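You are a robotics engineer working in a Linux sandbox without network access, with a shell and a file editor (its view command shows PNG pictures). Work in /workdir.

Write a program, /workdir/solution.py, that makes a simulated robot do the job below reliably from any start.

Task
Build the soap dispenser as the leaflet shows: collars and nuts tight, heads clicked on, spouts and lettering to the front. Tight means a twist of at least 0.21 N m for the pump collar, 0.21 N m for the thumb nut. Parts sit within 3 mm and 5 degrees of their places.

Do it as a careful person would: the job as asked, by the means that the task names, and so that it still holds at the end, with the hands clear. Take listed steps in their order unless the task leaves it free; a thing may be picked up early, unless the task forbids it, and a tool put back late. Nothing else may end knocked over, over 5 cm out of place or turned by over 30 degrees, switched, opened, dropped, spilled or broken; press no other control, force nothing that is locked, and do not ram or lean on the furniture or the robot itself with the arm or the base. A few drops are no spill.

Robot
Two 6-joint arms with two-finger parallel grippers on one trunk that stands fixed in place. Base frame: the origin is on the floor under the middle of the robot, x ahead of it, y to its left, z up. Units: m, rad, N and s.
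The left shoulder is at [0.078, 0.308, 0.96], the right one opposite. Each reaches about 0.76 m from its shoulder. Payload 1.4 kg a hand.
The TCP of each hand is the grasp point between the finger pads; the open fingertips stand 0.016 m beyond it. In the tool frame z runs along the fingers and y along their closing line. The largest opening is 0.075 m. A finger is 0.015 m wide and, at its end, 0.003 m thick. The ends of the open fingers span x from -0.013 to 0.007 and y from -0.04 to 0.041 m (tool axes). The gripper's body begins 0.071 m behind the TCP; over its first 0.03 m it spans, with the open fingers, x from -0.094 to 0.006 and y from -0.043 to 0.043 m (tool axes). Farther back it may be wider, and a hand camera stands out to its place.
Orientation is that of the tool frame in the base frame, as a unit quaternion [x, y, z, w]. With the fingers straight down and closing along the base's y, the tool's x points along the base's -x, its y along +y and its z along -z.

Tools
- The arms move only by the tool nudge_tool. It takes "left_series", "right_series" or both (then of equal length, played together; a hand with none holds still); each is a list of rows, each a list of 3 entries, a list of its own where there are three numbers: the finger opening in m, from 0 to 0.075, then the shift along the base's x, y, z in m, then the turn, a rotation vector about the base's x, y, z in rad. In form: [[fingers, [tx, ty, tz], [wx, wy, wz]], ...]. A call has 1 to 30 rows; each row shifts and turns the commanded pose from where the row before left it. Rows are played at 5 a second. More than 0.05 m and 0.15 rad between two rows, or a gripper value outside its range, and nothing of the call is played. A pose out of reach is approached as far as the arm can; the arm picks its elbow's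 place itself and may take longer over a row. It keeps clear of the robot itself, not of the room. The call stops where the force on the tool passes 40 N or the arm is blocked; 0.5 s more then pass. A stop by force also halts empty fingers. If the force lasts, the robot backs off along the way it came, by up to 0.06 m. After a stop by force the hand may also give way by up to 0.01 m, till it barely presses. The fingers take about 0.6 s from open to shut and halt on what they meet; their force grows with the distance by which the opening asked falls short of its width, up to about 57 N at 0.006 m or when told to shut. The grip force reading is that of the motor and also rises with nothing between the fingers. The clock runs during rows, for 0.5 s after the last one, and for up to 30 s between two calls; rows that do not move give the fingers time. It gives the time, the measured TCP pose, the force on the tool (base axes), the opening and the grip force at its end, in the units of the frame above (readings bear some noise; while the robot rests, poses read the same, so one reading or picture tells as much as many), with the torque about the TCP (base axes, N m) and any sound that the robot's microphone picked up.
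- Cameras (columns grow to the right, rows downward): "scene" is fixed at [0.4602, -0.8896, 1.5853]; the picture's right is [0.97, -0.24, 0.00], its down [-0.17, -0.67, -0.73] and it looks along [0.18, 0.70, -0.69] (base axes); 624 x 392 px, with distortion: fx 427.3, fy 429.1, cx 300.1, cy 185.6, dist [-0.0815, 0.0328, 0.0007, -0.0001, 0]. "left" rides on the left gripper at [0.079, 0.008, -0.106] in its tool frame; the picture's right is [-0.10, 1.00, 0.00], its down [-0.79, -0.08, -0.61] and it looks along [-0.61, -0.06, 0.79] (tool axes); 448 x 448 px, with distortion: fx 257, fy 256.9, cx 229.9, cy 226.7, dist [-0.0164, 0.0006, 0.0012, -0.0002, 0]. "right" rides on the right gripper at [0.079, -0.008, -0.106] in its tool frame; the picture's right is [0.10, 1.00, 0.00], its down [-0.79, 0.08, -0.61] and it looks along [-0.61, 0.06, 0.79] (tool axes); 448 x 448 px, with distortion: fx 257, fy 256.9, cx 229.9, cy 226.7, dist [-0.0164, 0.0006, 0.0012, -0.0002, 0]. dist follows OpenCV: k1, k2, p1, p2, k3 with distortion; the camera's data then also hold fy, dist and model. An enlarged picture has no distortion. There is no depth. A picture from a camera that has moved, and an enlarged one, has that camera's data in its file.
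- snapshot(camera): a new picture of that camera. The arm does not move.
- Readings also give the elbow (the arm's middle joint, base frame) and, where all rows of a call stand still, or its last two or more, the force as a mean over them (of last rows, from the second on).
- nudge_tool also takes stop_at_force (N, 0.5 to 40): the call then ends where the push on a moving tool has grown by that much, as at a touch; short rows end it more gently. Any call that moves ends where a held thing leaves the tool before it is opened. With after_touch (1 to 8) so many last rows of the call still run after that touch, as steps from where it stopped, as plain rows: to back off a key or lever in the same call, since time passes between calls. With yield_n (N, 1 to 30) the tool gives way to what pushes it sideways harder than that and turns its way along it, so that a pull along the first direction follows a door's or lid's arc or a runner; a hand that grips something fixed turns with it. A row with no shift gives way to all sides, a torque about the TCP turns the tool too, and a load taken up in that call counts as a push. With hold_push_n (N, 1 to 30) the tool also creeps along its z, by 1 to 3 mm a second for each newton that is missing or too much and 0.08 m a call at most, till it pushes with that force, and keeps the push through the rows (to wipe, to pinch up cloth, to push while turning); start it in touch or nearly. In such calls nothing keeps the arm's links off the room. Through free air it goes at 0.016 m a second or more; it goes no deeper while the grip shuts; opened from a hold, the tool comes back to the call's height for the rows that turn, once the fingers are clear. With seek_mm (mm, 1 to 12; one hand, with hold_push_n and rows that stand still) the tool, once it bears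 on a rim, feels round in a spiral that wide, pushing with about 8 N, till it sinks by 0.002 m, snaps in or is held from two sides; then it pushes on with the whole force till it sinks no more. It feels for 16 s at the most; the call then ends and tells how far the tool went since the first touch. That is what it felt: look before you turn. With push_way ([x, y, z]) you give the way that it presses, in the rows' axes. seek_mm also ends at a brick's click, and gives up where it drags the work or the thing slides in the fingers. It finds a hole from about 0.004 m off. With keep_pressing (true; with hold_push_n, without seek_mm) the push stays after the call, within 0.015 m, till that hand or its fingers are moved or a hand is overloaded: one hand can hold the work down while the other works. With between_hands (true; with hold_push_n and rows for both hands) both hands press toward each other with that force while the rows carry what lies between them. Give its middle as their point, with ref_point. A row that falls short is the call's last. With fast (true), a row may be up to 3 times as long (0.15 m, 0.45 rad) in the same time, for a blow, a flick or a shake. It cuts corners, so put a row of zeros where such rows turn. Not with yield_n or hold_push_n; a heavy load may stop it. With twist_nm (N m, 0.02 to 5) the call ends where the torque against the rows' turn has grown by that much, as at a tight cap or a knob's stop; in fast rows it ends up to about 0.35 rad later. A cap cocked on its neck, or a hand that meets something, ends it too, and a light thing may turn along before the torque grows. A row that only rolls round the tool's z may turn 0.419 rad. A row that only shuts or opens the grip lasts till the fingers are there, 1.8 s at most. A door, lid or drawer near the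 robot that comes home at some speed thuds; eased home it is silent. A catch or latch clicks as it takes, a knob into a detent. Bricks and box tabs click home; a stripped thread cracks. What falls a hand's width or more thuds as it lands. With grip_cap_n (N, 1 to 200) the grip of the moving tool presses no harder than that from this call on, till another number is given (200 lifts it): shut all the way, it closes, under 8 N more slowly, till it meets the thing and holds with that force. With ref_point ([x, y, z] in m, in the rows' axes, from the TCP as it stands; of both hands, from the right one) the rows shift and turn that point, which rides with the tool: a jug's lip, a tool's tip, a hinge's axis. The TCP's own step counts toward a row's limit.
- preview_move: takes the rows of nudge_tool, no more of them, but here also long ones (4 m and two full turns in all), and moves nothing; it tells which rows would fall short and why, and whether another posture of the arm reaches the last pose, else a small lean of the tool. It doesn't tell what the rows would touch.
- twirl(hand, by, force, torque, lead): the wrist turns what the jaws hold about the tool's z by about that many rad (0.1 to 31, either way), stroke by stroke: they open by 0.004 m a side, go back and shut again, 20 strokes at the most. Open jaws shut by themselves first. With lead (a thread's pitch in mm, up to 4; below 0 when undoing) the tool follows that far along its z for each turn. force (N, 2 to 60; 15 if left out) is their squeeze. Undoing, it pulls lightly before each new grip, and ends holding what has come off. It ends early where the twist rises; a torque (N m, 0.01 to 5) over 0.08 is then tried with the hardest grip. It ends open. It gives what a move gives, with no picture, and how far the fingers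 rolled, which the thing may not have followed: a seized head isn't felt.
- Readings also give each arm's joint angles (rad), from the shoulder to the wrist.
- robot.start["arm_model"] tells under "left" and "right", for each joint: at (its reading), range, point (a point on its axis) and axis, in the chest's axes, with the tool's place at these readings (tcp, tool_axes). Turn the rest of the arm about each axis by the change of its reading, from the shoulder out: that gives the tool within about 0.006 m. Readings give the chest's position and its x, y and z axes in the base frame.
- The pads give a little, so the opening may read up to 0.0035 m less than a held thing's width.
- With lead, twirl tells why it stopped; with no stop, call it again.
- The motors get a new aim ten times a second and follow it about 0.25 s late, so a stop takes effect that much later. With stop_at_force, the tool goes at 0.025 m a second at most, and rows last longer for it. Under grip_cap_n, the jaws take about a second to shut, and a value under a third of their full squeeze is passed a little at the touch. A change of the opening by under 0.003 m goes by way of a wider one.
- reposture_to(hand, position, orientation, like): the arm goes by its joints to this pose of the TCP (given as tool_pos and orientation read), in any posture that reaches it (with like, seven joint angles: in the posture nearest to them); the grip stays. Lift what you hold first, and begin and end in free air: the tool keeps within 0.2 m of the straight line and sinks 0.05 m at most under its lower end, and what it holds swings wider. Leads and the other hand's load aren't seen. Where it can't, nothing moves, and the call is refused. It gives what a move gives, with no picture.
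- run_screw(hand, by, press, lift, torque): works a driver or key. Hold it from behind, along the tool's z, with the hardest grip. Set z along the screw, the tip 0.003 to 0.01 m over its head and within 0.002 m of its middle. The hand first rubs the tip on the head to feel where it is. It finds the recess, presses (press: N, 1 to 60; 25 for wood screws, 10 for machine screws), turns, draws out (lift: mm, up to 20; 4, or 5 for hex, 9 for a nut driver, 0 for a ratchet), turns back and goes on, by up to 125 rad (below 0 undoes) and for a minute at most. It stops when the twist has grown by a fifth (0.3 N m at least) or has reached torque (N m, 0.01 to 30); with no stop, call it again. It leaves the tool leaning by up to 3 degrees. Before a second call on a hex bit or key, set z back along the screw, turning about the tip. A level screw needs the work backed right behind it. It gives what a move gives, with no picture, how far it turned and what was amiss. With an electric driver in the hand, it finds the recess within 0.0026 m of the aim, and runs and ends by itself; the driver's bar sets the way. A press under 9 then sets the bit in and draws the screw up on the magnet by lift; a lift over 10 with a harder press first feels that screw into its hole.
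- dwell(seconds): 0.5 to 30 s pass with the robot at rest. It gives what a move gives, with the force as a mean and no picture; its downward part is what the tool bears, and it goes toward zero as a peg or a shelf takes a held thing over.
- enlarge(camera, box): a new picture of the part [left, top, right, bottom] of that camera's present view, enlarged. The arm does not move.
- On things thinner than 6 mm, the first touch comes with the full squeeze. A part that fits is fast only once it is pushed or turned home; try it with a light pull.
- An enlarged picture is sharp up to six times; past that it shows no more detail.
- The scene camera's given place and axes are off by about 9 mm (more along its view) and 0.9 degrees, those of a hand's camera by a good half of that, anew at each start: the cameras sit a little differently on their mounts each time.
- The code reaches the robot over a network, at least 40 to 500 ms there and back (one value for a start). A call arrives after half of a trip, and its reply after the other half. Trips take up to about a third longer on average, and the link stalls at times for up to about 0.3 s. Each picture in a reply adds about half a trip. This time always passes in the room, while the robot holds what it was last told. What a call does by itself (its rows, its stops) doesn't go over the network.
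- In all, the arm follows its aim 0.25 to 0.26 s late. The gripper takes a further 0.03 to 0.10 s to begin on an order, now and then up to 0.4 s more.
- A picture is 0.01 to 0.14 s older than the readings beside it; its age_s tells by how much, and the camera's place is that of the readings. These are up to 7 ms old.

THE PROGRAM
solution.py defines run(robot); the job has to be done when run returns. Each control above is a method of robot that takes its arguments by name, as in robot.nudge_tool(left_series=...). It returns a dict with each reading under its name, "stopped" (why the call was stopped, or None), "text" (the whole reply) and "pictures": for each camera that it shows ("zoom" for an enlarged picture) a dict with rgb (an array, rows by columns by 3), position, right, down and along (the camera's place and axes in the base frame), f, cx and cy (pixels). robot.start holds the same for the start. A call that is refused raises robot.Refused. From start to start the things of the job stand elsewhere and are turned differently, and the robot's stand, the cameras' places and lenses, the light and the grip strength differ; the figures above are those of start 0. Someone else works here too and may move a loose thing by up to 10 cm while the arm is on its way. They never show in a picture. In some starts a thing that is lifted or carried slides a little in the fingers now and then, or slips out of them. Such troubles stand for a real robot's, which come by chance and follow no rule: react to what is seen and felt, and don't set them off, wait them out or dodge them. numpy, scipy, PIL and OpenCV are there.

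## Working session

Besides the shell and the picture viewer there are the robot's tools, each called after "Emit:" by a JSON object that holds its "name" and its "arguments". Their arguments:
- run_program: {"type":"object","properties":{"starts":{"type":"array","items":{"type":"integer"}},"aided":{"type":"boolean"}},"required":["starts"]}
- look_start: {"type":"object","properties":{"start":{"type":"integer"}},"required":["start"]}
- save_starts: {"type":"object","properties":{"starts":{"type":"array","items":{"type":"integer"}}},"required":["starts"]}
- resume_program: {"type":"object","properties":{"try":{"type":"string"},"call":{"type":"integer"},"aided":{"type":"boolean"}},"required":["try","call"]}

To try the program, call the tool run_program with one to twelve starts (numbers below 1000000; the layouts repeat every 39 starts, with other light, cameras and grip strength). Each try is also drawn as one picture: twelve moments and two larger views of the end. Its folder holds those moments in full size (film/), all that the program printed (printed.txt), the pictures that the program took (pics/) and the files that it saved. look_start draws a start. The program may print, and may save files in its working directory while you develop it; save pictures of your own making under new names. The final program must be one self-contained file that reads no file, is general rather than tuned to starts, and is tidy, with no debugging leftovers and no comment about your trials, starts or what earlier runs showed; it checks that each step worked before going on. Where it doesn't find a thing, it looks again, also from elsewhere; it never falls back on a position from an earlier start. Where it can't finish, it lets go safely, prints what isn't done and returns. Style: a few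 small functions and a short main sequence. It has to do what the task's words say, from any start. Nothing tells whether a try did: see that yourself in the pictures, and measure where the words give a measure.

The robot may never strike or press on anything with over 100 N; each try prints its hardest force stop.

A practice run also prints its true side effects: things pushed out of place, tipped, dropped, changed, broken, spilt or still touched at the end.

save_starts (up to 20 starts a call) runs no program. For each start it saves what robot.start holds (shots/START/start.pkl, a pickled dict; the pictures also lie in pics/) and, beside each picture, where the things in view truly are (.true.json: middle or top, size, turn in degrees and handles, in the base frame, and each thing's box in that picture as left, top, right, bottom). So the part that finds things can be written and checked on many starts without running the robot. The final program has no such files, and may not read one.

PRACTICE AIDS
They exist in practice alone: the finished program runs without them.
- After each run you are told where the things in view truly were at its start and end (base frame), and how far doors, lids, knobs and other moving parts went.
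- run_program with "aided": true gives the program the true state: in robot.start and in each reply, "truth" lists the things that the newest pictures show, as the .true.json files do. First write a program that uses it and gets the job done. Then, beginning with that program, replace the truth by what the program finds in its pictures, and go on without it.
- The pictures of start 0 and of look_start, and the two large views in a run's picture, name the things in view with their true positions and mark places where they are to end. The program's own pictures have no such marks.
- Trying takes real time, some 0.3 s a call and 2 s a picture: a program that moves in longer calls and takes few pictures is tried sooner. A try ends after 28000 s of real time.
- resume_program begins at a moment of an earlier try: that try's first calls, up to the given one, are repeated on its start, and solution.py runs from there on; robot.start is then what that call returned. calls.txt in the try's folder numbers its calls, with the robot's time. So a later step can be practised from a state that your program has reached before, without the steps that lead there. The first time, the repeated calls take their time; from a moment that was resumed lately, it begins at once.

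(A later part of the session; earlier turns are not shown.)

```bash
cd /workdir; cat src/f_move.py src/g_plan.py src/h_hand.py
```

```text
# ---------------------------------------------------------------- moving without touching

def obstacles(cell, *but):
    fixed = [(cell.shelf, np.eye(4))]
    if cell.mats[1].local is not None:
        fixed.append((cell.room, cell.mats[1].pose()))
    return fixed + [(thing.shape, thing.pose()) for thing in cell.known(*but)]


def clearance(balls, poses, bodies, far=.05):
    """For each pose, the least distance from spheres in its frame to these bodies."""
    centres = balls[:, :3] @ poses[:, :3, :3].swapaxes(1, 2) + poses[:, None, :3, 3]
    radii, room = np.tile(balls[:, 3], (len(poses), 1)), np.full(centres.shape[:2], far)
    for shape, pose in bodies:
        local = apply(inv(pose), centres)
        near = (abs(local - shape.middle()) < np.ptp(shape.points, axis=0) / 2 + far + radii[..., None]).all(2)
        room[near] = np.minimum(room[near], shape.distance(local[near]) - radii[near])
    return room.min(1)


def as_balls(points):
    return np.c_[points, np.zeros(len(points))]


def laden_balls(arm):
    load = [as_balls(apply(arm.held.local, arm.held.shape.cloud))] if arm.held else []
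    return np.concatenate([hand_balls(arm.width), hand_balls(max(arm.width, arm.opening)), *load])


def raised(arm, T, height):
    """A pose within reach that is like T, but at least so high."""
    outward = unit((T[:3, 3] - arm.base) * [1, 1, 0])
    lift = UP * max(height - T[Z, 3], 0)
    options = np.array([nudged(T, np.r_[lift - .06 * k * outward * DEG * 6, np.cross(outward, UP) * k * 3 * DEG])
                        for k in range(16)])
    return options[np.minimum(arm.slack(options), .03).argmax()]


def go(cell, arm, target, hold=3):
    """Takes the hand to a pose by the lowest way that keeps clear of everything."""
    here, balls, bodies, ways = arm.pose(), laden_balls(arm), obstacles(cell, arm.held), []
    for height in 0, .85, .9, .95, 1, 1.05, 1.1:
        ends = [raised(arm, T, height) for T in (here, target)]
        for corners in ([target],) if not height else ([*ends, target], [ends[0], home(arm), ends[1], target]):
            joints = [arm.joints(), *solve_joints(arm.base, np.array(corners))]
            poses = np.array([joint_frames(arm.base, q)[-1] for a, b in zip(joints, joints[1:])
                              for q in np.linspace(a, b, int(abs(b - a).max() / .035) + 2)])
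            along = np.r_[0, np.cumsum(np.linalg.norm(np.diff(poses[:, :3, 3], axis=0), axis=1))]
            room = clearance(balls, poses, bodies)
            wanted = np.minimum(np.minimum(room[0] + .2 * along, room[-1] + .2 * (along[-1] - along)), .03)
            ways.append((along[-1] + 60 * max((wanted - room).max() - .002, 0), room.min() - min(room[0], room[-1], 0), corners))
            if ways[-1][0] == along[-1]:
                break
        if ways[-1][0] == along[-1]:
            break
    _, least, corners = min(ways, key=lambda way: way[0])
    if least < -.002:
        raise Trouble(f'the {arm.name} hand has no free way')
    arm.sweep(corners, hold=hold)


def home(arm):
    return hand_at([.27, .34 * arm.side, 1.07], 0, 15 * DEG)


def take_turn(cell, arm):
    """Sends the other arm home before this one works."""
    other = cell.arms[arm is cell.left]
    if np.linalg.norm(gap(other.pose(), home(other))[:3]) > .06:
        go(cell, other, home(other), hold=0)


def vantage(cell, arm, point, distance, yaw=0., pitch=15., room=.035):
    """A free pose from which the camera sees a point well, near the given yaw off the arm's line and pitch."""
    line = np.arctan2(*(point - arm.base)[1::-1])
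    options = np.array(list(itertools.product(range(-90, 91, 15), range(-16, 57, 8), (8, 16, 24), (1, 1.15, 1.3, 1.6))))
    poses = np.array([hand_at([0, 0, 0], line + a * DEG, b * DEG) for a, b, _, _ in options])
    sight = np.c_[-np.sin(options[:, 2] * DEG), 0 * options[:, 2], np.cos(options[:, 2] * DEG)] * options[:, 3:] * distance
    poses[:, :3, 3] = point - np.einsum('nij,nj->ni', poses[:, :3, :3], sight + arm.mount[:3, 3])
    costs = (((options - [yaw, pitch, 18, 1]) / [30, 15, 10, .25]) ** 2).sum(1)
    order = np.argsort(costs)
    order = order[arm.slack(poses[order]) > .06][:150]
    order = order[clearance(laden_balls(arm), poses[order], obstacles(cell, arm.held), room + .001) > room]
    return poses[order[0]] if len(order) else None


def view_from(cell, arm, point, distance, yaw=0., pitch=15., room=.035):
    pose = vantage(cell, arm, np.asarray(point), distance, yaw, pitch, room)
    if pose is not None:
        take_turn(cell, arm)
        go(cell, arm, pose)
    return pose is not None


# ---------------------------------------------------------------- finding things

def centre(thing):
    return apply(thing.pose(), thing.shape.middle())


def within(point, radius):
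    return lambda places: np.linalg.norm((places - point)[:, :2], axis=1) < radius


def on_table(cell):
    def region(places):
        x, y, _ = apply(inv(cell.mats[1].pose()), places).T
        return (x > -.29) & (x < np.where(y > .42, .22, .07)) & (y > -.4) & (y < 1.03)
    return region


def confirm(cell, arm, thing, **options):
    """Searches again, from near by and enlarged, where a thing was glimpsed, and learns from what is seen."""
    place, size = centre(thing), np.linalg.norm(np.ptp(thing.shape.points, axis=0))
    for yaw in 0, 40:
        if view_from(cell, arm, place, .2 + .55 * size, yaw, 10, .05):
            view = arm.photograph(place[None], .02 + size * .6)
            fit = cell.discover(view, arm, thing, within(place, .03 + size / 4), nests=nests(cell, thing), **options)
            if fit:
                cell.belief.learn(arm.camera, thing, fit.pose, fit.weight, fit.pull)
                return True
    thing.parent, thing.local = None, None
    return False


def comb(cell, things, lookouts, region, distance=.4, **options):
    """Looks at places (arm, point, yaw) one after another until all these things are found."""
    for arm, point, yaw in lookouts:
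        if things and view_from(cell, arm, point, distance, yaw, 10):
            view = arm.photograph()
            glimpsed = [thing for thing in things if cell.discover(view, arm, thing, region, **options)]
            things = [thing for thing in things if thing not in glimpsed or not confirm(cell, arm, thing, **options)]
    if things:
        raise Trouble('cannot find the ' + ', '.join(thing.name for thing in things))


def calibrate(cell, arm, mat):
    """Finds how the camera sits, finds the arm's mat, and learns the joints' errors from several views of it."""
    for opening in .02, .04, .03, .012:
        arm.grip(opening)
        if cell.measure_fingers(arm) and opening > .02:
            break
    arm.opening = WIDEST
    lookouts = [(arm, [x, y * arm.side, TABLE], 0) for y in (.3, .45, .15) for x in (.43, .55, .33)]
    comb(cell, [mat], lookouts, lambda places: places[:, Y] * arm.side > 0, .46, sector=20 * DEG)
    for yaw, pitch, distance in (0, 30, .4), (-60, 15, .38), (-30, -5, .36), (60, 15, .38), (30, 35, .36):
        if view_from(cell, arm, centre(mat) * [1, 1, 0] + UP * TABLE, distance, yaw, pitch, .05):
            cell.look(arm, mat)


def nests(cell, thing):
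    """Where a part may sit in the kit's holders: (mat, pose on it)."""
    left, right = cell.mats
    if thing in cell.plates:
        return [(left, shift(.075, y, 0)) for y in (.09, 0, -.09)]
    if thing in cell.inserts:
        return [(right, shift(0, y, .0035)) for y in (.062, 0, -.062)]
    return [(left, shift(0, 0, .008))] if thing is cell.bar else []


def take_stock(cell, arm, mat, things):
    """Finds the small parts on a mat; gives those that are not there."""
    middle = centre(mat) * [1, 1, 0] + UP * TABLE
    for yaw, ahead in (0, .02), (0, .12), (-35, .06), (35, .06):
        if things and view_from(cell, arm, middle + [ahead, 0, ahead / 2], .3, yaw):
            view = arm.photograph(apply(mat.pose(), mat.shape.points), .02)
            cell.measure(view, arm, mat)
            for thing in list(things):
                region = lambda places: (cell.floor(places) == cell.mats.index(mat)) & (not nests(cell, thing))
                fit = cell.discover(view, arm, thing, region, nests=nests(cell, thing))
                if fit:
                    cell.belief.learn(arm.camera, thing, fit.pose, fit.weight, fit.pull)
                    things.remove(thing)
    return things


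def table_lookouts(cell, point):
    """Places from which to search the table, those near a point first."""
    places = apply(cell.mats[1].pose(), [(x, y, 0) for x in (-.17, .03) for y in (-.2, .05, .3, .55, .8)])
    places = sorted(places, key=lambda place: np.linalg.norm(place - point))
    return [(cell.arms[int(place[Y] < -.05)], place, yaw) for yaw in (0, 45, -45) for place in places]


def survey(cell):
    for arm in cell.arms:
        arm.sweep([home(arm)])
    for arm, mat in zip(cell.arms, cell.mats):
        calibrate(cell, arm, mat)
    cell.mats[0].shape = left_mat_shape()
    missing = take_stock(cell, cell.right, cell.mats[1], cell.inserts + cell.collars + cell.nuts + cell.heads)
    between_mats = (centre(cell.mats[0]) + centre(cell.mats[1])) / 2 * [1, 1, 0] + UP * TABLE
    lookouts = [(cell.right, between_mats, 0), *table_lookouts(cell, between_mats)]
    comb(cell, [cell.bracket], lookouts, on_table(cell), .42)
    for arm in cell.right, cell.left:
        if view_from(cell, arm, centre(cell.bracket), .36, 0, 20):
            cell.look(arm, cell.bracket)
    missing += take_stock(cell, cell.left, cell.mats[0], cell.plates + [cell.bar])
    comb(cell, cell.refills + missing, table_lookouts(cell, centre(cell.mats[0]) + [.1, 0, 0]), on_table(cell), .4)


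# ---------------------------------------------------------------- choosing grips and stopovers

def pitch_of(tools):
    return np.arctan2(-tools[..., Z, X], -tools[..., Z, Z])


def backed_off(tools, distance):
    """Tool poses drawn back and up from what the open fingers are around."""
    out = tools.copy()
    out[..., :3, 3] += distance * unit(UP - tools[..., :3, Z])
    return out


def pose_costs(arm, tools, *also):
    """How awkward tool poses are for an arm that must also reach some others; infinite if it cannot."""
    slack = np.min([arm.slack(poses) for poses in (tools, *also)], 0)
    tilt = ((pitch_of(tools) - 20 * DEG) / (35 * DEG)) ** 2 + (tools[..., Z, Y] / .4) ** 2
    roll = (solve_joints(arm.base, tools)[..., 5] / 1.8) ** 2
    return np.where(slack > .03, (.12 / (abs(slack) + .03)) ** 2 + tilt + roll, np.inf)


def crowding(tools, opening, bodies):
    """A cost for how near the open hand comes to these bodies; infinite if it touches them."""
    room = np.array([clearance(hand_balls(opening), tools, [body], .01) for body in bodies])
    return np.where(room.min(0) > 0, ((1 - room / .01) ** 2).sum(0), np.inf)


def grip_costs(cell, thing, poses, rise):
    """The cost of holding a thing in each of these poses (rows) with each arm and grip (columns)."""
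    tools, widths, extras = map(np.array, zip(*thing.shape.grips))
    tools, bodies = poses[:, None] @ tools, obstacles(cell, thing)
    costs = np.stack([pose_costs(arm, tools, shift(rise * UP) @ tools, backed_off(tools, .06)) for arm in cell.arms], 1)
    lowest = (tools[..., Z, :3] @ BODY_BALLS[:, :3].T - BODY_BALLS[:, 3]).min(-1) * MM + tools[..., Z, 3]
    costs += np.where(lowest > TABLE, extras, np.inf)[:, None]
    for width in np.unique(widths):
        rows, columns = np.nonzero(np.isfinite(costs).any(1) & (widths == width))
        costs[rows, :, columns] += crowding(tools[rows, columns], width + .012, bodies)[:, None]
    return costs.reshape(len(poses), -1)


def free_places(cell, thing, least_y=-1, count=5):
    """Poses in which a thing could rest on open, level ground, all ways round."""
    grid = np.array(list(itertools.product(np.arange(-.2, .12, .02), np.arange(.1, .98, .02), [0])))
    places = apply(cell.mats[1].pose(), grid[grid[:, Y] > least_y])
    reach = np.ptp(thing.shape.points, axis=0).max() / 2
    floors = np.array([cell.floor(places + step) for step in circle(reach, 0, count=8)])
    places[:, Z] = TABLE + MAT * (floors[0] >= 0)
    spots = np.array([shift(place + .024 * UP) for place in places])
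    bodies = [body for body in obstacles(cell, thing) if body[0] is not cell.room]
    room = clearance(np.array([[0, 0, .1, 0]]), spots, [(cell.room, cell.mats[1].pose())], .12)
    for shape, pose in bodies:
        points = apply(pose, shape.cloud)
        points = points[points[:, Z] > TABLE + MAT + .003]
        if len(points):
            room = np.minimum(room, np.linalg.norm(places[:, None, :2] - points[:, :2], axis=2).min(1))
    far = np.min([np.linalg.norm((places - arm.base)[:, :2], axis=1) for arm in cell.arms], 0)
    scores = np.where((np.ptp(floors, axis=0) == 0) & (room > reach + .012), 1 + room - 2 * (far - .38) ** 2, -1)
    return np.array([shift(places[k]) @ turn(Z, yaw) @ rest for k in peaks(scores, places, .07, count)
                     for yaw in np.arange(0, 360, 20) * DEG for rest in thing.shape.rests]).reshape(-1, 4, 4)


def plan_move(cell, thing, goals, rise):
    """The arm and grip for the first move towards one of the goal poses, where it ends, and whether that is the goal."""
    start = grip_costs(cell, thing, thing.pose()[None], lift_out(thing))[0]
    ends, onward = goals, grip_costs(cell, thing, goals, rise)
    if (start + onward).min() > 6 and len(stops := free_places(cell, thing)):
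        ends, resting = np.r_[goals, stops], grip_costs(cell, thing, stops, .02)
        for _ in range(3):
            onward = np.r_[onward[:len(goals)], resting + 3 + (resting + onward.min(0)).min(1)[:, None]]
    end, option = np.unravel_index((start + onward).argmin(), onward.shape)
    if not np.isfinite(start[option] + onward[end, option]):
        raise Trouble(f'no grip brings the {thing.name} to its place')
    side, grip = divmod(option, len(thing.shape.grips))
    return cell.arms[side], thing.shape.grips[grip], ends[end], end < len(goals)


def lift_out(thing):
    """How far a thing must rise straight up to come free of what it sits in."""
    return .128 if thing.parent and thing.name.startswith('insert') else .022


# ---------------------------------------------------------------- picking up and putting down

class Seat(collections.namedtuple('Seat', 'parent local clear entry')):
    """Where a part belongs.  So far above that place it is clear of its seat, and so far it meets the tight fit."""

    def pose(self):
        return self.parent.pose() @ self.local

    def height(self, thing):
        return (inv(self.pose()) @ thing.pose())[Z, 3]


CLOSE = np.array([.4 * MM] * 2 + [.7 * MM] + [.7 * DEG] * 3)
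IN_HAND = np.array([1.5 * MM, .4 * MM, 1.5 * MM, 1 * DEG, 2.5 * DEG, 1 * DEG])


def see(cell, arm, thing, spread):
    thing.loosen(spread)
    if not cell.look(arm, thing)[0]:
        raise Lost(thing)


def reach_around(cell, arm, thing, grip):
    """Brings the open fingers around a thing, looking at it on the way."""
    target = lambda distance: backed_off(thing.pose() @ grip.tool, distance)
    above = min(apply(thing.pose(), thing.shape.points)[:, Z].max() - target(0)[Z, 3], .04)
    roomy = lambda extra: clearance(hand_balls(grip.width + extra), target(.004)[None], obstacles(cell, thing)) > .003
    take_turn(cell, arm)
    arm.opening = min(grip.width + next(filter(roomy, (.026, .018)), .012), WIDEST)
    go(cell, arm, target(above + .04))
    see(cell, arm, thing, doubt(3, .2, .2, 3))
    arm.slide(target(above + .015), target(.004))
    see(cell, arm, thing, doubt(1, .2, .2, 1))
    arm.settle(target(0), PINCH, 2 * CLOSE, 5)


def pick(cell, arm, thing, grip):
    rise = lift_out(thing)
    reach_around(cell, arm, thing, grip)
    arm.grip(0)
    if not -.005 < arm.width - grip.width < .003:
        let_go(arm, grip.width)
        raise Lost(thing)
    thing.put(arm, inv(grip.tool), IN_HAND, PINCH)
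    arm.held = thing
    arm.slide(shift(rise * UP) @ arm.pose())
    check_hold(cell, arm)


def check_hold(cell, arm):
    """Measures how the held thing sits in the fingers, which may have changed."""
    for spread in .4, 4:
        arm.held.loosen(spread * IN_HAND * [1, .1, 1, .1, 1, .1], PINCH)
        if cell.look(arm, arm.held)[0]:
            return
    raise Lost(arm.held)


def let_go(arm, width, away=.06):
    arm.press(0 * UP)
    arm.grip(width + .012)
    arm.held = None
    arm.slide(backed_off(arm.pose(), away))


def set_down(cell, arm, pose):
    """Stands or lays the held thing on the table."""
    thing = arm.held
    target = lambda height: shift(height * UP) @ pose @ inv(thing.local)
    go(cell, arm, target(.025))
    check_hold(cell, arm)
    arm.settle(target(.012), PINCH, 3 * CLOSE, 3)
    arm.slide(target(-.006), pace=.15)
    thing.put(None, shift(*(thing.pose() - pose)[:2, 3], 0) @ pose, doubt(2, 1, 1, 2))
    let_go(arm, arm.width + .01)
    see(cell, arm, thing, doubt(4, .2, .2, 4))


def watch_seat(cell, arm, thing, seat, wide=False):
    """Measures a part and the things around its seat in one picture."""
    mouth = apply(seat.pose(), seat.entry * UP)
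    near = [other for other in cell.known(thing, *cell.mats)
            if other.parent not in (None, *cell.mats) and np.linalg.norm(centre(other) - mouth) < .07]
    points = np.r_[apply(thing.pose(), thing.shape.points), apply(seat.pose(), thing.shape.points)]
    at = np.r_[points, apply(cell.bracket.pose(), cell.bracket.shape.points)] if wide else points[
        abs(points[:, Z] - mouth[Z]) < .09]
    cell.bracket.loosen(doubt(.5, .05, .05, .2))
    things = list(dict.fromkeys([cell.bracket] * wide + [seat.parent, *near, thing]))
    seen = dict(zip(things, cell.look(arm, *things, at=at, margin=.02)))
    return seen[thing] and seen[seat.parent]


def enter(cell, arm, seat, depth):
    """Lines the held part up over its seat and eases it in by depth; tries around that place if it meets the rim."""
    thing = arm.held
    target = lambda height, aside=(0, 0): seat.pose() @ shift(*aside, height) @ inv(thing.local)
    go(cell, arm, target(seat.clear + .018))
    check_hold(cell, arm)
    watch_seat(cell, arm, thing, seat, wide=True)
    if seat.clear > seat.entry:
        arm.settle(target(seat.clear + .006), thing.local[:3, 3], 2 * CLOSE, 4)
    for aside in np.r_[np.zeros((2, 3)), circle(1.2 * MM, 0, count=6), circle(2.4 * MM, 0, count=9)][:, :2]:
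        arm.lead = DEAD_BAND * arm.way
        arm.slide(target(seat.entry + .004, aside), pace=.2)
        for _ in range(4):
            watch_seat(cell, arm, thing, seat)
            before = arm.q
            arm.settle(target(seat.entry + .002, aside), thing.local[:3, 3], CLOSE)
            if abs(arm.q - before).max() < .006:
                break
        for height in seat.entry - depth * np.array([.3, 1]):
            arm.settle(target(height, aside), thing.local[:3, 3], CLOSE * [1.5, 1.5, 1, 2, 2, 2], 3)
        if seat.height(thing) < seat.entry - depth / 2:
            return
    raise Trouble(f'the {thing.name} does not go into its seat')


def push_home(cell, arm, seat):
    """Sinks the held part to the bottom of its seat and lets go of it there."""
    thing = arm.held
    target = lambda height: seat.pose() @ shift(height * UP) @ inv(thing.local)
    arm.lead = DEAD_BAND * arm.way
    arm.slide(target(0), pace=.15)
    arm.settle(target(-.003), thing.local[:3, 3], 2 * CLOSE, 2)
    arm.press(0 * UP)
    watch_seat(cell, arm, thing, seat)
    if seat.height(thing) > .003:
        raise Trouble(f'the {thing.name} sticks {seat.height(thing) / MM:.0f} mm above its seat')
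    thing.put(seat.parent, seat.local, doubt(.5, .8, .6, 1))
    let_go(arm, arm.width + .002)
    watch_seat(cell, arm, thing, seat)


def bring(cell, thing, seat):
    """Picks a part up with a grip that suits its seat, by way of stopovers if need be; gives the arm that holds it."""
    for _ in range(5):
        arm, grip, end, final = plan_move(cell, thing, seat.pose() @ thing.shape.turns, seat.clear + .018)
        pick(cell, arm, thing, grip)
        if final:
            thing.local = thing.local @ inv(end) @ seat.pose()
            return arm
        set_down(cell, arm, end)
    raise Trouble(f'cannot bring the {thing.name} to its seat')


def seats(cell):
    """Every part with its seat, in the leaflet's order."""
    on = lambda parent, x, y, z, clear, entry=None: Seat(parent, shift(x * MM, y * MM, z * MM), clear * MM, (entry or clear) * MM)
    plan = {plate: on(cell.bracket, -34, y, 19, 9) for plate, y in zip(cell.plates[::-1], sorted(ROWS.values()))}
    plan |= {refill: on(cell.bracket, 0, y, 6, 22) for refill, y in zip(cell.refills[::-1], sorted(ROWS.values()))}
    plan |= {insert: on(refill, 0, 0, 11, 113, 40) for insert, refill in zip(cell.inserts, cell.refills)}
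    plan |= {collar: on(refill, 0, 0, 111, 39, 15) for collar, refill in zip(cell.collars, cell.refills)}
    plan[cell.bar] = on(cell.bracket, 0, 0, 115.6, 41, 20.4)
    plan |= {nut: on(cell.bracket, 0, y, 123.6, 12.4) for nut, y in zip(cell.nuts, POSTS)}
    return plan | {head: on(insert, 0, 0, 130.8, 8.2) for head, insert in zip(cell.heads, cell.inserts)}
```

```bash
cd /workdir; cat dev/build.py dev/wrap.py dev/m2.py dev/lib.py dev/show.py dev/lg.sh dev/ed.py
```

```text
import sys,glob,zlib,base64
# build.py main.py [checkpoint]  -> dev solution ;  build.py final
src=''.join(open(f).read() for f in sorted(glob.glob('/workdir/src/[a-z]_*.py')))
if sys.argv[1]!='final':
    st=base64.b85encode(zlib.compress(open(sys.argv[2],'rb').read())).decode() if len(sys.argv)>2 else ''
    src+=open('/workdir/dev/wrap.py').read()+open(sys.argv[1]).read()+'\nSTATE = %r\n'%st
compile(src,'solution.py','exec'); open('/workdir/solution.py','w').write(src); print(src.count('\n'),'lines')


# ================================================================ development wrapper
import pickle, time, os, traceback, zlib, base64, io
np.set_printoptions(precision=1, suppress=True, linewidth=220)
DEV = dict(t=0., n=0, pic=0, fits=[], truth={}, log=[], t0=time.time())
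def say(*a):
    DEV['log'].append('%6.1f c%d ' % (DEV['t'], DEV['n']) + ' '.join(str(x) for x in a))
    with open('log.txt', 'a') as f: f.write(DEV['log'][-1] + '\n')
class Spy:
    def __init__(s, robot): s.r, s.start, s.Refused = robot, robot.start, robot.Refused
    def __getattr__(s, name):
        def call(**k):
            r = getattr(s.r, name)(**k); DEV['n'] += 1; DEV['t'] = r.get('time', DEV['t']); DEV['last'] = r
            if r.get('pictures'): DEV['pic'] = DEV['n']; DEV['picture'] = r['pictures'].get('zoom'); DEV['now'] = r.get('truth', [])
            if r.get('stopped'): say('STOPPED', r['stopped'])
            for line in r['text'].split('\n'):
                if line.split(':')[0].split('_')[0] not in ('time', 'left', 'right', 'chest position', 'chest axes') and name != 'enlarge' and line.strip() and 'joints allow' not in line: say('   >', line[:260])
            return r
        return call
def fmt(T): return '(%.1f %.1f %.1f | %.1f %.1f %.1f)' % (*T[:3, 3] * 1e3, *log6(T)[3:] / DEG)
def fmt6(d): return '(%.2f %.2f %.2f | %.2f %.2f %.2f)' % (*d[:3] * 1e3, *d[3:] / DEG)
def overlay(view, shape, T, good=True):
    if not hasattr(view, 'dbg'): view.dbg = np.clip(255 * (view.smooth[..., ::-1] / 255) ** .75, 0, 255).astype(np.uint8); view.no = DEV['pic']
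    o = Outline(view, shape, T, 3)
    if len(o.points):
        for u, w in zip(o.project(T)[0], o.match(T, 1.2)[1]):
            x, y = np.round(u).astype(int); view.dbg[y, x] = ((0, 255, 0) if w > .15 else (255, 0, 255)) if good else (0, 0, 255)
    cv2.imwrite('v%04d.jpg' % view.no, view.dbg[::-1, ::-1], [cv2.IMWRITE_JPEG_QUALITY, 88, cv2.IMWRITE_JPEG_SAMPLING_FACTOR, cv2.IMWRITE_JPEG_SAMPLING_FACTOR_444] if hasattr(cv2, 'IMWRITE_JPEG_SAMPLING_FACTOR') else [])
_best_fit = best_fit
def best_fit(view, shape, expected, cov, count=3):
    DEV['fit'] = f = _best_fit(view, shape, expected, cov, count); DEV['exp'] = expected, cov; return f
def tell(f): return 'none' if f is None else 'sc %.2f tint %.2f n %d sur %.1f' % (f.score, f.tint, f.count, f.surprise)
def truth_miss(thing):
    c = centre(thing); key = thing.name.split()[-1 if thing.name[-1].isalpha() else 0]
    ts = [t for t in DEV.get('now', []) if key in t['name']]
    if not ts: return ''
    t = min(ts, key=lambda t: np.linalg.norm(c - t['centre'])); return 'truth %s tilt %s' % ((c - t['centre']) * 1e3, t['tilt'])
_measure = Cell.measure
def measure(s, view, arm, thing):
    DEV['fit'] = None; t = time.process_time(); good = _measure(s, view, arm, thing); f = DEV['fit']; e, cov = DEV['exp']
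    overlay(view, thing.shape, f.pose if f and f.score else e, good)
    DEV['fits'].append(dict(pic=view.no, name=thing.name, exp=e, cov=cov, pose=f and f.pose, good=good, screens=[(DEV['names'].get(id(a)), b, c) for a, b, c in view.screens], widths=[a.width for a in s.arms]))
    say(' fit', arm.name[0], thing.name, 'OK' if good else 'BAD', tell(f), 'moved', fmt6(log6(inv(e) @ s.belief.expect(arm.camera, thing)[0])), truth_miss(thing), '%.1fs' % (time.process_time() - t))
    return good
Cell.measure = measure
_discover = Cell.discover
def discover(s, view, arm, thing, *a, **k):
    t = time.process_time(); f = _discover(s, view, arm, thing, *a, **k)
    if f: s.hang_screens(view, arm, thing); overlay(view, thing.shape, f.pose)
    say(' discover', arm.name[0], thing.name, tell(f), fmt(arm.camera.pose() @ f.pose) if f else '', truth_miss(thing) if f else '', '%.1fs' % (time.process_time() - t)); return f
Cell.discover = discover
_fingers = Cell.measure_fingers
def measure_fingers(s, arm):
    good = _fingers(s, arm); say(' fingers', arm.name, good, tell(DEV['fit']), fmt6(gap(arm.mount, arm.camera.local))); return good
Cell.measure_fingers = measure_fingers
_send = Arm.send
def send(s, *a, **k):
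    r = _send(s, *a, **k); DEV.setdefault('moves', []).append(dict(n=DEV['n'], arm=s.name, q=s.q, lag=s.lag(), effort=s.effort(r), lead=s.lead, way=s.way, width=s.width, squeeze=s.squeeze, force=r[s.name + '_force'], torque=r[s.name + '_ft_torque'], held=s.held and s.held.name)); return r
Arm.send = send
def checkpoint(cell, tag, **extra):
    state = dict(cov=cell.belief.cov, members=[], extra=extra, call=DEV['n'], tag=tag)
    ms = cell.belief.members
    for m in ms:
        state['members'].append({k: (('member', ms.index(v)) if isinstance(v, (Thing, Arm)) else v) for k, v in vars(m).items() if k not in ('robot', 'belief', 'shape', 'lens', 'slot') and type(v).__name__ not in ('Seat', 'Grip')})
    state['lens'] = [{k: (None if k == 'rgb' else v) for k, v in a.lens.items()} for a in cell.arms]
    pickle.dump(state, open('cp_%04d.pkl' % DEV['n'], 'wb')); say('CHECKPOINT', tag)
def restore(robot, blob):
    state = pickle.loads(zlib.decompress(base64.b85decode(blob))); robot.start = dict(robot.start, pictures={n: dict(l, rgb=np.ones((448, 448, 3))) for n, l in zip(('left', 'right'), state['lens'])})
    cell = Cell(robot); cell.belief.cov = state['cov']; ms = cell.belief.members; DEV['n'] = state['call']
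    for m, d in zip(ms, state['members']):
        for k, v in d.items(): setattr(m, k, ms[v[1]] if isinstance(v, tuple) and v[0] == 'member' else v)
    return cell, state
def traced(name, show=lambda *a, **k: ''):
    f = globals()[name]
    def g(*a, **k):
        say(name, *[x.name for x in a if hasattr(x, 'name')], show(*a, **k))
        try: return f(*a, **k)
        except Trouble as e:
            if not hasattr(e, 'told'): e.told = 1; say('TROUBLE in', name, e)
            raise
    globals()[name] = g
def run(robot):
    robot = Spy(robot); cell = None
    try:
        cell, state = restore(robot, STATE) if STATE else (Cell(robot), None)
        DEV['names'] = {id(m.shape): m.name for m in cell.belief.members if getattr(m, 'shape', None)}
        dev_main(cell, state)
    except Exception:
        say(traceback.format_exc()); print(traceback.format_exc()[-300:])
    finally:
        pickle.dump(DEV['fits'], open('fits.pkl', 'wb'))
        pickle.dump(DEV.get('moves'), open('moves.pkl', 'wb'))
        if cell: checkpoint(cell, 'end')
        print('t %.0f calls %d real %.0f' % (DEV['t'], DEV['n'], time.time() - DEV['t0']))
for n in('calibrate','take_stock','comb','pick','set_down','enter','push_home','let_go'): traced(n)
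_plan=plan_move
def plan_move(cell,thing,goals,rise):
    t=time.process_time(); a,g,e,f=r=_plan(cell,thing,goals,rise); T=thing.pose()@g.tool; E=e@g.tool
    d=lambda T:'yaw %.0f pitch %.0f slack %.2f'%(heading(T@turn(Z,np.pi/2))/DEG-90,pitch_of(T)/DEG,a.slack(T))
    say('plan',thing.name,a.name,'w%.0f'%(g.width*1e3),'z%.0f'%(apply(g.tool,PINCH)[2]*1e3),d(T),'->',d(E),'final' if f else fmt(e),'%.1fs'%(time.process_time()-t)); return r
_settle=Arm.settle
def settle(s,target,tip,allowed,tries=8):
    n=DEV['n']; m0=gap(s.pose()@shift(tip),target@shift(tip)); ok=_settle(s,target,tip,allowed,tries); say('  settle',ok,DEV['n']-n,fmt6(m0),'->',fmt6(gap(s.pose()@shift(tip),target@shift(tip)))); return ok
Arm.settle=settle
_press=Arm.press
def press(s,f):
    a=s.pose(); _press(s,f); say('  press',f,'moved',fmt6(gap(a,s.pose())),'F',np.array(DEV['last'][s.name+'_force']))
Arm.press=press
_grip=Arm.grip
def grip(s,*a,**k):
    _grip(s,*a,**k); say('  grip %.1f -> %.1f %.0fN'%(s.opening*1e3,s.width*1e3,s.squeeze))
Arm.grip=grip
_watch=watch_seat
def watch_seat(cell,arm,thing,seat,**k):
    ok=_watch(cell,arm,thing,seat,**k); c=cell.belief.expect(seat.parent,thing)[1]; say('  SEAT',thing.name,ok,fmt(inv(seat.pose())@thing.pose()),'sd',np.sqrt(np.diag(c))[:3]*1e3); return ok
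def dev_main(cell,state):
    if not state: survey(cell); checkpoint(cell,'survey')
    for thing,seat in seats(cell).items():
        if thing.parent is seat.parent: continue
        arm=bring(cell,thing,seat)
        if thing in cell.collars:
            checkpoint(cell,'collar held'); enter(cell,arm,seat,.002); checkpoint(cell,'collar on'); return
        enter(cell,arm,seat,.005); push_home(cell,arm,seat); checkpoint(cell,thing.name)
import pickle,glob,time,sys,os
_src=os.environ.get('SRC','abc')
for _f in sorted(glob.glob('/workdir/src/[%s]_*.py'%_src)): exec(compile(open(_f).read(),_f,'exec'),globals())
np.set_printoptions(precision=2,suppress=True,linewidth=200)
def draw(view,items,scale=1,gain=1.3,flip=True):
    im=cv2.resize(np.clip(view.smooth[...,::-1]*float(gain),0,255).astype(np.uint8),None,fx=scale,fy=scale,interpolation=cv2.INTER_CUBIC)
    for shape,T in items:
        o=Outline(view,shape,T,3 if scale==1 else 2)
        if len(o.points):
            for u,w in zip(o.project(T)[0],o.match(T,1.2)[1]):
                x,y=np.round((u+.5)*scale-.5).astype(int); im[y:y+scale,x:x+scale]=(0,255,0) if w>.15 else (255,0,255)
    return im[::-1,::-1].copy() if flip else im
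def sheet(ims,cols,name='/workdir/dev/v.png'):
    ims=list(ims); h=max(i.shape[0] for i in ims); w=max(i.shape[1] for i in ims)
    ims=[cv2.copyMakeBorder(i,0,h-i.shape[0],0,w-i.shape[1],0) for i in ims]
    while len(ims)%cols: ims.append(ims[0]*0)
    cv2.imwrite(name,np.vstack([np.hstack(ims[k:k+cols]) for k in range(0,len(ims),cols)]))
def bundle(par,sd,make,obs,sigs=(4,3,2,2,1.5,1.2,1.2,1.2),quiet=False):
    """make(dims)->dict of shapes; par: dims (scalars) and poses (arrays); obs: (view, shape name, fn(par)->T, pose names, screens fn)"""
    par={k:np.array(v,float) for k,v in par.items()}; p0={k:v.copy() for k,v in par.items()}; idx={}; n=0
    for k in sd: idx[k]=n; n+=par[k].size
    W=np.concatenate([np.ones(par[k].size)/np.ravel(sd[k])**2 for k in sd]); flat=lambda p:np.concatenate([p[k].ravel() for k in sd])
    dims=[k for k in sd if par[k].ndim==0]
    for sig in sigs:
        H=np.diag(W); g=-W*(flat(par)-flat(p0)); sc=[]; S=make(par); S2={k:make({**par,k:par[k]+.01}) for k in dims}
        for v,name,fn,names,scr in obs:
            T=fn(par); v.screens=scr(par,S) if scr else []; o=Outline(v,S[name],T,3)
            if len(o.points)<5: continue
            U,N,_=o.project(T); d,w,Jp=o.match(T,sig); sc.append(w.mean()); cols=[]; J=[]; P=o.points
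            for nm in names:
                if nm in sd:
                    for i in range(par[nm].size):
                        q=dict(par); q[nm]=par[nm].copy(); q[nm].flat[i]+=1e-6; J.append(Jp@log6(inv(T)@fn(q))/1e-6); cols.append(idx[nm]+i)
            for k in dims:
                if abs(S2[k][name].points-S[name].points).max()>0:
                    o.bind(S2[k][name]); J.append(((v.pixels(apply(T,o.points))-U)*N).sum(1)/.01); cols.append(idx[k])
            J=np.array(J).T; w=w/sig**2/2; H[np.ix_(cols,cols)]+=J.T@(J*w[:,None]); g[cols]+=J.T@(w*d)
        x=np.linalg.solve(H,g)
        for k in sd: par[k]=par[k]+x[idx[k]:idx[k]+par[k].size].reshape(par[k].shape)
    e=np.sqrt(np.diag(np.linalg.inv(H)))
    if not quiet: print('score %.2f'%np.mean(sc),' '.join('%s=%.2f(%.2f)'%(k,par[k],e[idx[k]]) for k in dims))
    return par
def picfile(run,call):
    run=run if '/' in run else '/workdir/runs/'+run
    calls=[int(l.split()[0]) for l in open(run+'/calls.txt') if 'enlarge' in l]; fs=sorted(glob.glob(run+'/pics/*_zoom.png'),key=lambda f:int(f.split('/')[-1].split('_')[0]))
    return fs[len(fs)-len(calls)+calls.index(call)]
def pic(run,call):
    import json; f=picfile(run,call); d=json.load(open(f[:-3]+'json')); d['rgb']=cv2.imread(f)[...,::-1].copy(); return d
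def fmt(T): return '(%.1f %.1f %.1f | %.1f %.1f %.1f)' % (*T[:3, 3] * 1e3, *log6(T)[3:] / DEG)
def shape_of(n):
    w=n.split()
    if w[-1]=='plate': return plate_shape(w[0])
    if w[-1]=='refill': return refill_shape(w[0])
    return {'bracket':bracket_shape,'insert':insert_shape,'collar':collar_shape,'lock':bar_shape,'nut':nut_shape,'head':head_shape,'left':left_mat_shape,'right':right_mat_shape}[w[0]]()
import functools; shape_of=functools.lru_cache(None)(shape_of)
def load_fits(run): return pickle.load(open(f'/workdir/runs/{run}/fits.pkl','rb'))
def screens_of(f): return [(shape_of(n),T,m) for n,T,m in f['screens'][:-2] if n]+[(hand_shape(round(w/MM)),T,m) for w,(n,T,m) in zip(f['widths'],f['screens'][-2:])]
# show.py cols run call call ... [run call ...] : raw pictures (upright), v<call> for overlays
exec(open('/workdir/dev/lib.py').read())
ims=[]
for a in sys.argv[2:]:
    if '_' in a: run=a; continue
    im=cv2.imread(f'/workdir/runs/{run}/v{int(a[1:]):04d}.jpg') if a[0]=='v' else np.clip(255*(pic(run,int(a))['rgb'][::-1,::-1,::-1]/255)**.75,0,255).astype(np.uint8)
    im=im.copy(); cv2.putText(im,run[4:]+' '+a,(3,12),0,.4,(0,255,255),1); ims.append(im)
sheet(ims,int(sys.argv[1]))
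#!/bin/bash
# lg.sh run from to [grep -v pattern]
awk -v a=$2 -v b=$3 '{c=substr($2,2)+0; if($2 ~ /^c[0-9]+$/){keep=(c>=a&&c<=b)} if(keep){$1="";print}}' /workdir/runs/$1/log.txt | sed -E 's/ tilt [0-9.]+//; s/ [0-9.]+s$//; s/ +/ /g; s/^ //' | grep -vE "${4:-^$}" | cut -c1-${5:-160}
def sub(p,*pairs):
    p=p if p[0]=='/' else '/workdir/src/'+p; s=open(p).read()
    for a,b in zip(pairs[::2],pairs[1::2]):
        if isinstance(a,tuple): i=s.index(a[0]); a=s[i:s.index(a[1],i) if a[1] else None]
        assert s.count(a)==1,(s.count(a),a); s=s.replace(a,b)
    open(p,'w').write(s)
```

View /workdir/start0/pics/000_scene.png

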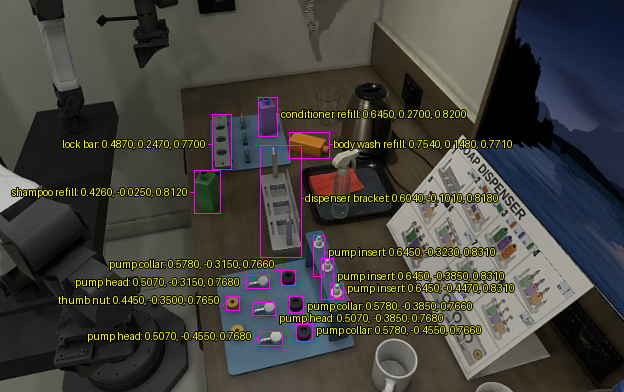

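```bash
cd /workdir; cat dev/mock.py; ls runs/012_start10 | head -30; bash dev/lg.sh 012_start10 85 135 '^$' 190
```

```text
"""python3 dev/mock.py LAYOUT [seed]: runs solution.py against a kinematic stand-in (no contacts)."""
import sys,os,json,pickle
lay=int(sys.argv[1]); out='/workdir/dev/mock%d'%lay; os.system(f'rm -rf {out}; mkdir -p {out}'); os.chdir(out)
exec(compile(open('/workdir/solution.py').read(),'solution.py','exec'))
rng=np.random.default_rng(int(sys.argv[2]) if len(sys.argv)>2 else lay)
RGB={'green':(50,130,70),'purple':(120,85,160),'orange':(190,110,25),'gold':(170,150,50),'blue':(70,110,140),'grey':(170,170,170),'black':(18,18,18),None:(30,30,30)}
class Mock:
    class Refused(Exception): pass
    def __init__(s):
        s.start=pickle.load(open(f'/workdir/shots/{lay%20}/start.pkl','rb')); T={}
        for c in('scene','left','right'):
            for t in json.load(open(f'/workdir/shots/{lay%20}/pics/000_{c}.true.json'))['things']: T[t['name'],tuple(t['centre'])]=t
        g=lambda n:sorted([t for t in T.values() if n in t['name']],key=lambda t:t['centre'][1]); P=lambda t,z:shift(*t['centre'][:2],z)@turn(Z,(t['yaw']+90)*DEG)
        R=P(g('insert')[1],.758); L=P(g('lock')[0],.758); s.things=[['rmat',right_mat_shape(),R],['lmat',left_mat_shape(),L],['bracket',bracket_shape(),P(g('bracket')[0],.75)@shift(.006,0,0)],['bar',bar_shape(),L@shift(0,0,.008)]]
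        for k,c in zip((1,0,-1),('orange','green','purple')):
            s.things+=[['plate '+c,plate_shape(c),L@shift(.075,.09*k,0)],['insert',insert_shape(),R@shift(0,.062*k,.004)],['collar',collar_shape(),R@shift(-.067,.07*k,0)],['head',head_shape(),R@shift(-.125,.07*k,0)]]
            if k: s.things.append(['nut',nut_shape(),R@shift(-.2,.035*k,0)])
            t=g({'green':'shampoo','purple':'conditioner','orange':'body wash'}[c]+' refill')[0]; sh=refill_shape(c)
            if t['tilt']>45 or lay>=20 and rng.random()<.6:
                p=P(t,.75 if t['tilt']>45 else t['centre'][2]-.062)@(turn(Z,rng.uniform(0,7)) if lay>=20 else np.eye(4))@sh.rests[2 if t['centre'][2]>.773 else 1]
            else: p=P(t,t['centre'][2]-.062)
            s.things.append(['refill '+c,sh,p])
        s.t=0; s.A={}
        for n,y in(('left',.3),('right',-.3)):
            a=s.A[n]=type('A',(),{})(); a.base=np.array([.06,y,.96]); a.cmd=shift(s.start[n+'_tool_pos']); a.cmd[:3,:3]=Rotation.from_quat(s.start[n+'_orientation']).as_matrix()
            a.q=solve_joints(a.base,a.cmd); a.off=rng.normal(0,.025,6); a.mount=inv(a.cmd)@camera_pose(s.start['pictures'][n]); a.true=nudged(a.mount,rng.normal(0,1,6)*doubt(4,4,.3,.3)); a.w=.075; a.held=None; a.band=DEAD_BAND*rng.uniform(.85,1.15,6); a.way=np.zeros(6)
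    def tool(s,a): return joint_frames(a.base,a.q+a.off+(ERRORS[1]*gravity_torques(joint_frames(a.base,a.q)))+ERRORS[2]*a.way)[-1]
    def reply(s,**k):
        r=dict(time=s.t,stopped=None,text='',pictures={}); r.update(k)
        for n,a in s.A.items():
            F=joint_frames(a.base,a.q); T=F[-1]; w=-np.linalg.solve(joint_twists(F,T[:3,3]).T,STIFFNESS*(solve_joints(a.base,a.cmd)-a.q))
            r.update({n+'_tool_pos':T[:3,3],n+'_orientation':Rotation.from_matrix(T[:3,:3]).as_quat(),n+'_gripper_width':a.w,n+'_gripper_force':57*bool(a.held),n+'_force':w[:3],n+'_ft_torque':w[3:]})
        return r
    def nudge_tool(s,left_series=None,right_series=None,**k):
        for n,rows in(('left',left_series),('right',right_series)):
            a=s.A[n]; hit={}
            for w,d,r in rows or ():
                assert 0<=w<=.075 and np.linalg.norm(d)<.0501*(3 if k.get('fast') else 1) and len(rows)<=30
                a.cmd=nudged(a.cmd,np.r_[d,r]); c=solve_joints(a.base,a.cmd); q=np.clip(a.q,c-a.band,c+a.band); a.way=np.where(q!=a.q,np.sign(q-a.q),a.way); a.q=q; s.t+=.2; T=s.tool(a)
                if a.held and w>a.w: s.drop(a.held[0]); a.held=None
                if a.held: a.held[0][2]=T@a.held[1]; continue
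                for th in s.things[2:] if w<a.w else ():
                    p=apply(inv(T)@th[2],np.r_[th[1].cloud,th[1].points]); p=p[(abs(p[:,0]+3)<11)&(p[:,2]<16)&(p[:,2]>-8)&(abs(p[:,1])<a.w/2+.001)] if 0 else p[(abs(p[:,0]+.003)<.011)&(p[:,2]<.016)&(p[:,2]>-.008)&(abs(p[:,1])<a.w/2+.001)]
                    if len(p) and np.ptp(p[:,1])>w:
                        w=np.ptp(p[:,1]); a.held=th,shift(0,-(p[:,1].max()+p[:,1].min())/2,0)@inv(T)@th[2]; th[2]=T@a.held[1]; break
                a.w=w
                for th in s.things:
                    c=clearance(hand_balls(a.w),T[None],[th[1:]])[0]
                    if c<-.002 and not(a.held and a.held[0] is th): hit[th[0]]=min(hit.get(th[0],0),c)
            if hit: say('MOCK HIT',hit)
        s.t+=.8; return s.reply()
    def dwell(s,seconds): s.t+=seconds; return s.reply()
    def drop(s,th):
        say('MOCK released',th[0],fmt(inv(s.things[2][2])@th[2]),'world',fmt(th[2]))
        low=apply(th[2],th[1].points)[:,2].min()
        if low<.775 and s.things[2][1].distance(apply(inv(s.things[2][2])@th[2],th[1].middle()[None]*[1,1,0]))[0]>.003 or th[0]=='bracket':
            rest=max((r@u for r in th[1].rests for u in th[1].turns),key=lambda r:r[2,:3]@th[2][2,:3]); c=apply(th[2],th[1].middle()); on=any(m[1].distance(apply(inv(m[2]),np.r_[c[:2],.755][None]))[0]<0 for m in s.things[:2])
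            T=turn(Z,heading(th[2]@inv(rest)))@rest; T[:2,3]+=(c-apply(T,th[1].middle()))[:2]; T[2,3]+=.75+.008*on; th[2]=T
    def enlarge(s,camera,box):
        a=s.A[camera]; L=s.start['pictures'][camera]; k=448/(box[2]-box[0]); f=L['f']*k; c=(np.array([L['cx'],L['cy']])-box[:2])*k; C=inv(s.tool(a)@a.true); im=np.zeros((896,896,3),np.uint8); im[:]=(110,90,65); items=[]
        px=lambda P:np.round(((P[:,:2]/np.maximum(P[:,2:],.01)*f+c)*2+.5)*16).clip(-1e6,1e6).astype(np.int32)
        allt=[th[1:] for th in s.things]+[(hand_shape(round(b.w/MM)),s.tool(b)) for b in s.A.values()]; v=View(dict(f=f,cx=c[0],cy=c[1],rgb=im[:448,:448]))
        for i,(sh,T) in enumerate(allt):
            for j,(ids,_,_) in enumerate(sh.solids):
                P=apply(C@T,sh.points[ids])
                if P[:,2].min()>.01: items.append((9 if i<2 and j==0 else 8 if i==2 and j==0 else np.linalg.norm(P.mean(0)),P,np.array(RGB[sh.colour])*(1-.09*(j%3))))
        for _,P,col in sorted(items,key=lambda e:-e[0]): cv2.fillConvexPoly(im,cv2.convexHull(px(P)),col.tolist(),8,4)
        v.screens=[(sh,C@T,0) for sh,T in allt]
        for sh,T in allt[:-2]:
            o=Outline(v,sh,C@T,1.)
            if len(o.points):
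                u=px(apply(C@T,o.points))//16; u=u[((u>0)&(u<894)).all(1)]; keep=np.zeros((896,896),np.uint8); keep[u[:,1],u[:,0]]=1; sh.tmp=keep
                # a one-sided shade inside the creases
                cre=np.isin(o.pairs[:,0],sh.creases[:,0]); U,N,_=o.project(C@T)
                for d in(.25,.75,1.25,1.75,2.25,2.75,3.25):
                    u=np.round((U[cre]-N[cre]*d)*2+.5).astype(int).clip(0,895); im[u[:,1],u[:,0]]=np.array(RGB[sh.colour])*(.62+.1*d)+(25-7*d)*(sh.colour=='black')
        im=np.clip(cv2.resize(im,(448,448),interpolation=cv2.INTER_AREA)+rng.normal(0,1.5,(448,448,3)),0,255).astype(np.uint8); R=joint_frames(a.base,a.q)[-1]@a.mount; s.t+=.5
        return s.reply(pictures={'zoom':dict(rgb=im,f=f,cx=c[0],cy=c[1],position=R[:3,3],right=R[:3,0],down=R[:3,1],along=R[:3,2])},truth=[dict(name=t[0],centre=apply(t[2],t[1].middle()),tilt=0) for t in s.things])
mock=Mock(); run(mock)
calls.txt
cp_0085.pkl
cp_0433.pkl
cp_0498.pkl
cp_0710.pkl
film
film.png
fits.pkl
log.txt
moves.pkl
pics
printed.txt
solution.py
v0008.jpg
v0010.jpg
v0012.jpg
v0014.jpg
v0016.jpg
v0018.jpg
v0020.jpg
v0027.jpg
v0029.jpg
v0031.jpg
v0033.jpg
v0035.jpg
v0037.jpg
v0039.jpg
v0041.jpg
v0043.jpg
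v0045.jpg
c85 discover r nut 2 sc 0.52 tint 0.88 n 223 sur 4.7 (395.0 -343.7 759.8 | -0.3 -0.0 6.9)
c85 CHECKPOINT survey
c85 plan orange plate left w44 z24 yaw 1 pitch 22 slack 1.08 -> yaw -15 pitch 22 slack 0.71 final
c85 pick left orange plate
c88 fit l orange plate OK sc 0.70 tint 0.80 n 321 sur 3.1 moved (2.33 0.78 -0.19 | -0.17 -2.50 -0.38) truth [-6.1 2. 0.3]
c90 fit l orange plate OK sc 0.64 tint 0.70 n 331 sur 3.2 moved (0.70 -1.50 -0.21 | -0.19 -0.81 -0.17) truth [-5.8 1.2 0.2]
c92 settle True 2 (2.61 1.54 -3.45 | -0.05 -1.29 -0.15) -> (-0.07 -0.16 -0.58 | -0.42 -0.46 -0.05)
c93 grip 0.0 -> 43.2 54N
c95 fit l orange plate OK sc 0.65 tint 0.83 n 392 sur 0.9 moved (-1.29 -0.11 0.64 | -0.32 0.57 0.25) truth [-6. 2.3 1.5]
c95 enter left
c97 fit l orange plate OK sc 0.58 tint 0.89 n 386 sur 0.2 moved (0.04 -0.05 0.09 | -0.02 -0.13 0.03) truth [-6.8 -1.3 3.3]
c98 fit l bracket OK sc 0.37 tint 1.00 n 879 sur 11.1 moved (-1.02 -6.66 0.02 | -0.70 -0.25 -0.30) truth [-3.6 3. -0.5]
c98 fit l orange plate OK sc 0.50 tint 1.00 n 122 sur 1.0 moved (0.05 -0.03 -0.11 | -0.06 -0.01 -0.00) truth [-4.6 3.1 2.6]
c98 SEAT orange plate True (3.4 6.5 28.8 | 0.5 0.1 0.2) sd [0.4 0.2 0.3]
c100 fit l bracket OK sc 0.42 tint 1.00 n 560 sur 5.3 moved (0.70 -0.33 -0.51 | 0.07 -0.11 0.09) truth [-3.2 2.7 -0.5]
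c100 fit l orange plate OK sc 0.57 tint 0.94 n 319 sur 0.4 moved (0.04 -0.01 0.02 | -0.00 -0.06 -0.04) truth [-5.5 1.6 3.3]
c100 SEAT orange plate True (0.1 1.3 16.5 | -0.2 0.2 0.1) sd [0.3 0.2 0.3]
c108 settle False 8 (-0.40 -1.31 -5.52 | 0.15 -0.20 -0.08) -> (-0.41 1.10 -0.35 | 0.31 0.20 -0.10)
c109 fit l bracket OK sc 0.43 tint 0.96 n 559 sur 4.6 moved (-0.17 0.14 -0.77 | 0.16 0.06 0.12) truth [-3. 2.3 -0.6]
c109 fit l orange plate OK sc 0.60 tint 0.94 n 318 sur 0.3 moved (-0.01 0.00 0.04 | 0.07 -0.01 0.09) truth [-6. 1.2 3.4]
c109 SEAT orange plate True (0.8 -0.5 11.7 | -0.4 -0.3 0.1) sd [0.3 0.2 0.2]
c117 settle False 8 (-0.65 0.74 -0.74 | 0.45 0.19 -0.11) -> (-0.35 0.54 -0.91 | 0.14 0.05 0.11)
c118 fit l bracket OK sc 0.43 tint 0.96 n 590 sur 2.9 moved (-0.49 -0.03 -0.57 | 0.07 0.05 -0.01) truth [-3.1 2.1 -0.6]
c118 fit l orange plate OK sc 0.59 tint 1.00 n 318 sur 0.3 moved (-0.01 -0.00 0.01 | 0.06 0.02 0.09) truth [-6. 1.3 3.3]
c118 SEAT orange plate True (0.9 -0.2 11.7 | -0.1 -0.1 0.1) sd [0.3 0.2 0.2]
c126 settle False 8 (-0.86 0.42 -0.73 | 0.14 0.07 -0.10) -> (-0.35 0.74 -0.62 | 0.15 -0.02 0.01)
c129 settle False 3 (-0.35 0.72 -4.12 | 0.15 -0.02 0.01) -> (-0.68 0.80 -3.65 | -0.45 -0.19 0.24)
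c132 settle False 3 (-0.68 0.78 -7.15 | -0.45 -0.19 0.24) -> (-0.73 1.56 -5.62 | 0.41 0.49 0.78)
c134 fit l bracket OK sc 0.46 tint 0.92 n 583 sur 10.1 moved (1.68 0.14 0.54 | -0.08 -0.42 0.06) truth [-3. 2.6 -0.6]
c134 fit l orange plate OK sc 0.60 tint 0.94 n 318 sur 0.5 moved (-0.00 0.00 0.02 | 0.04 -0.03 0.03) truth [-5.7 2.2 4.2]
c134 SEAT orange plate True (-1.4 0.7 12.7 | -0.1 0.3 -0.4) sd [0.3 0.2 0.2]
```

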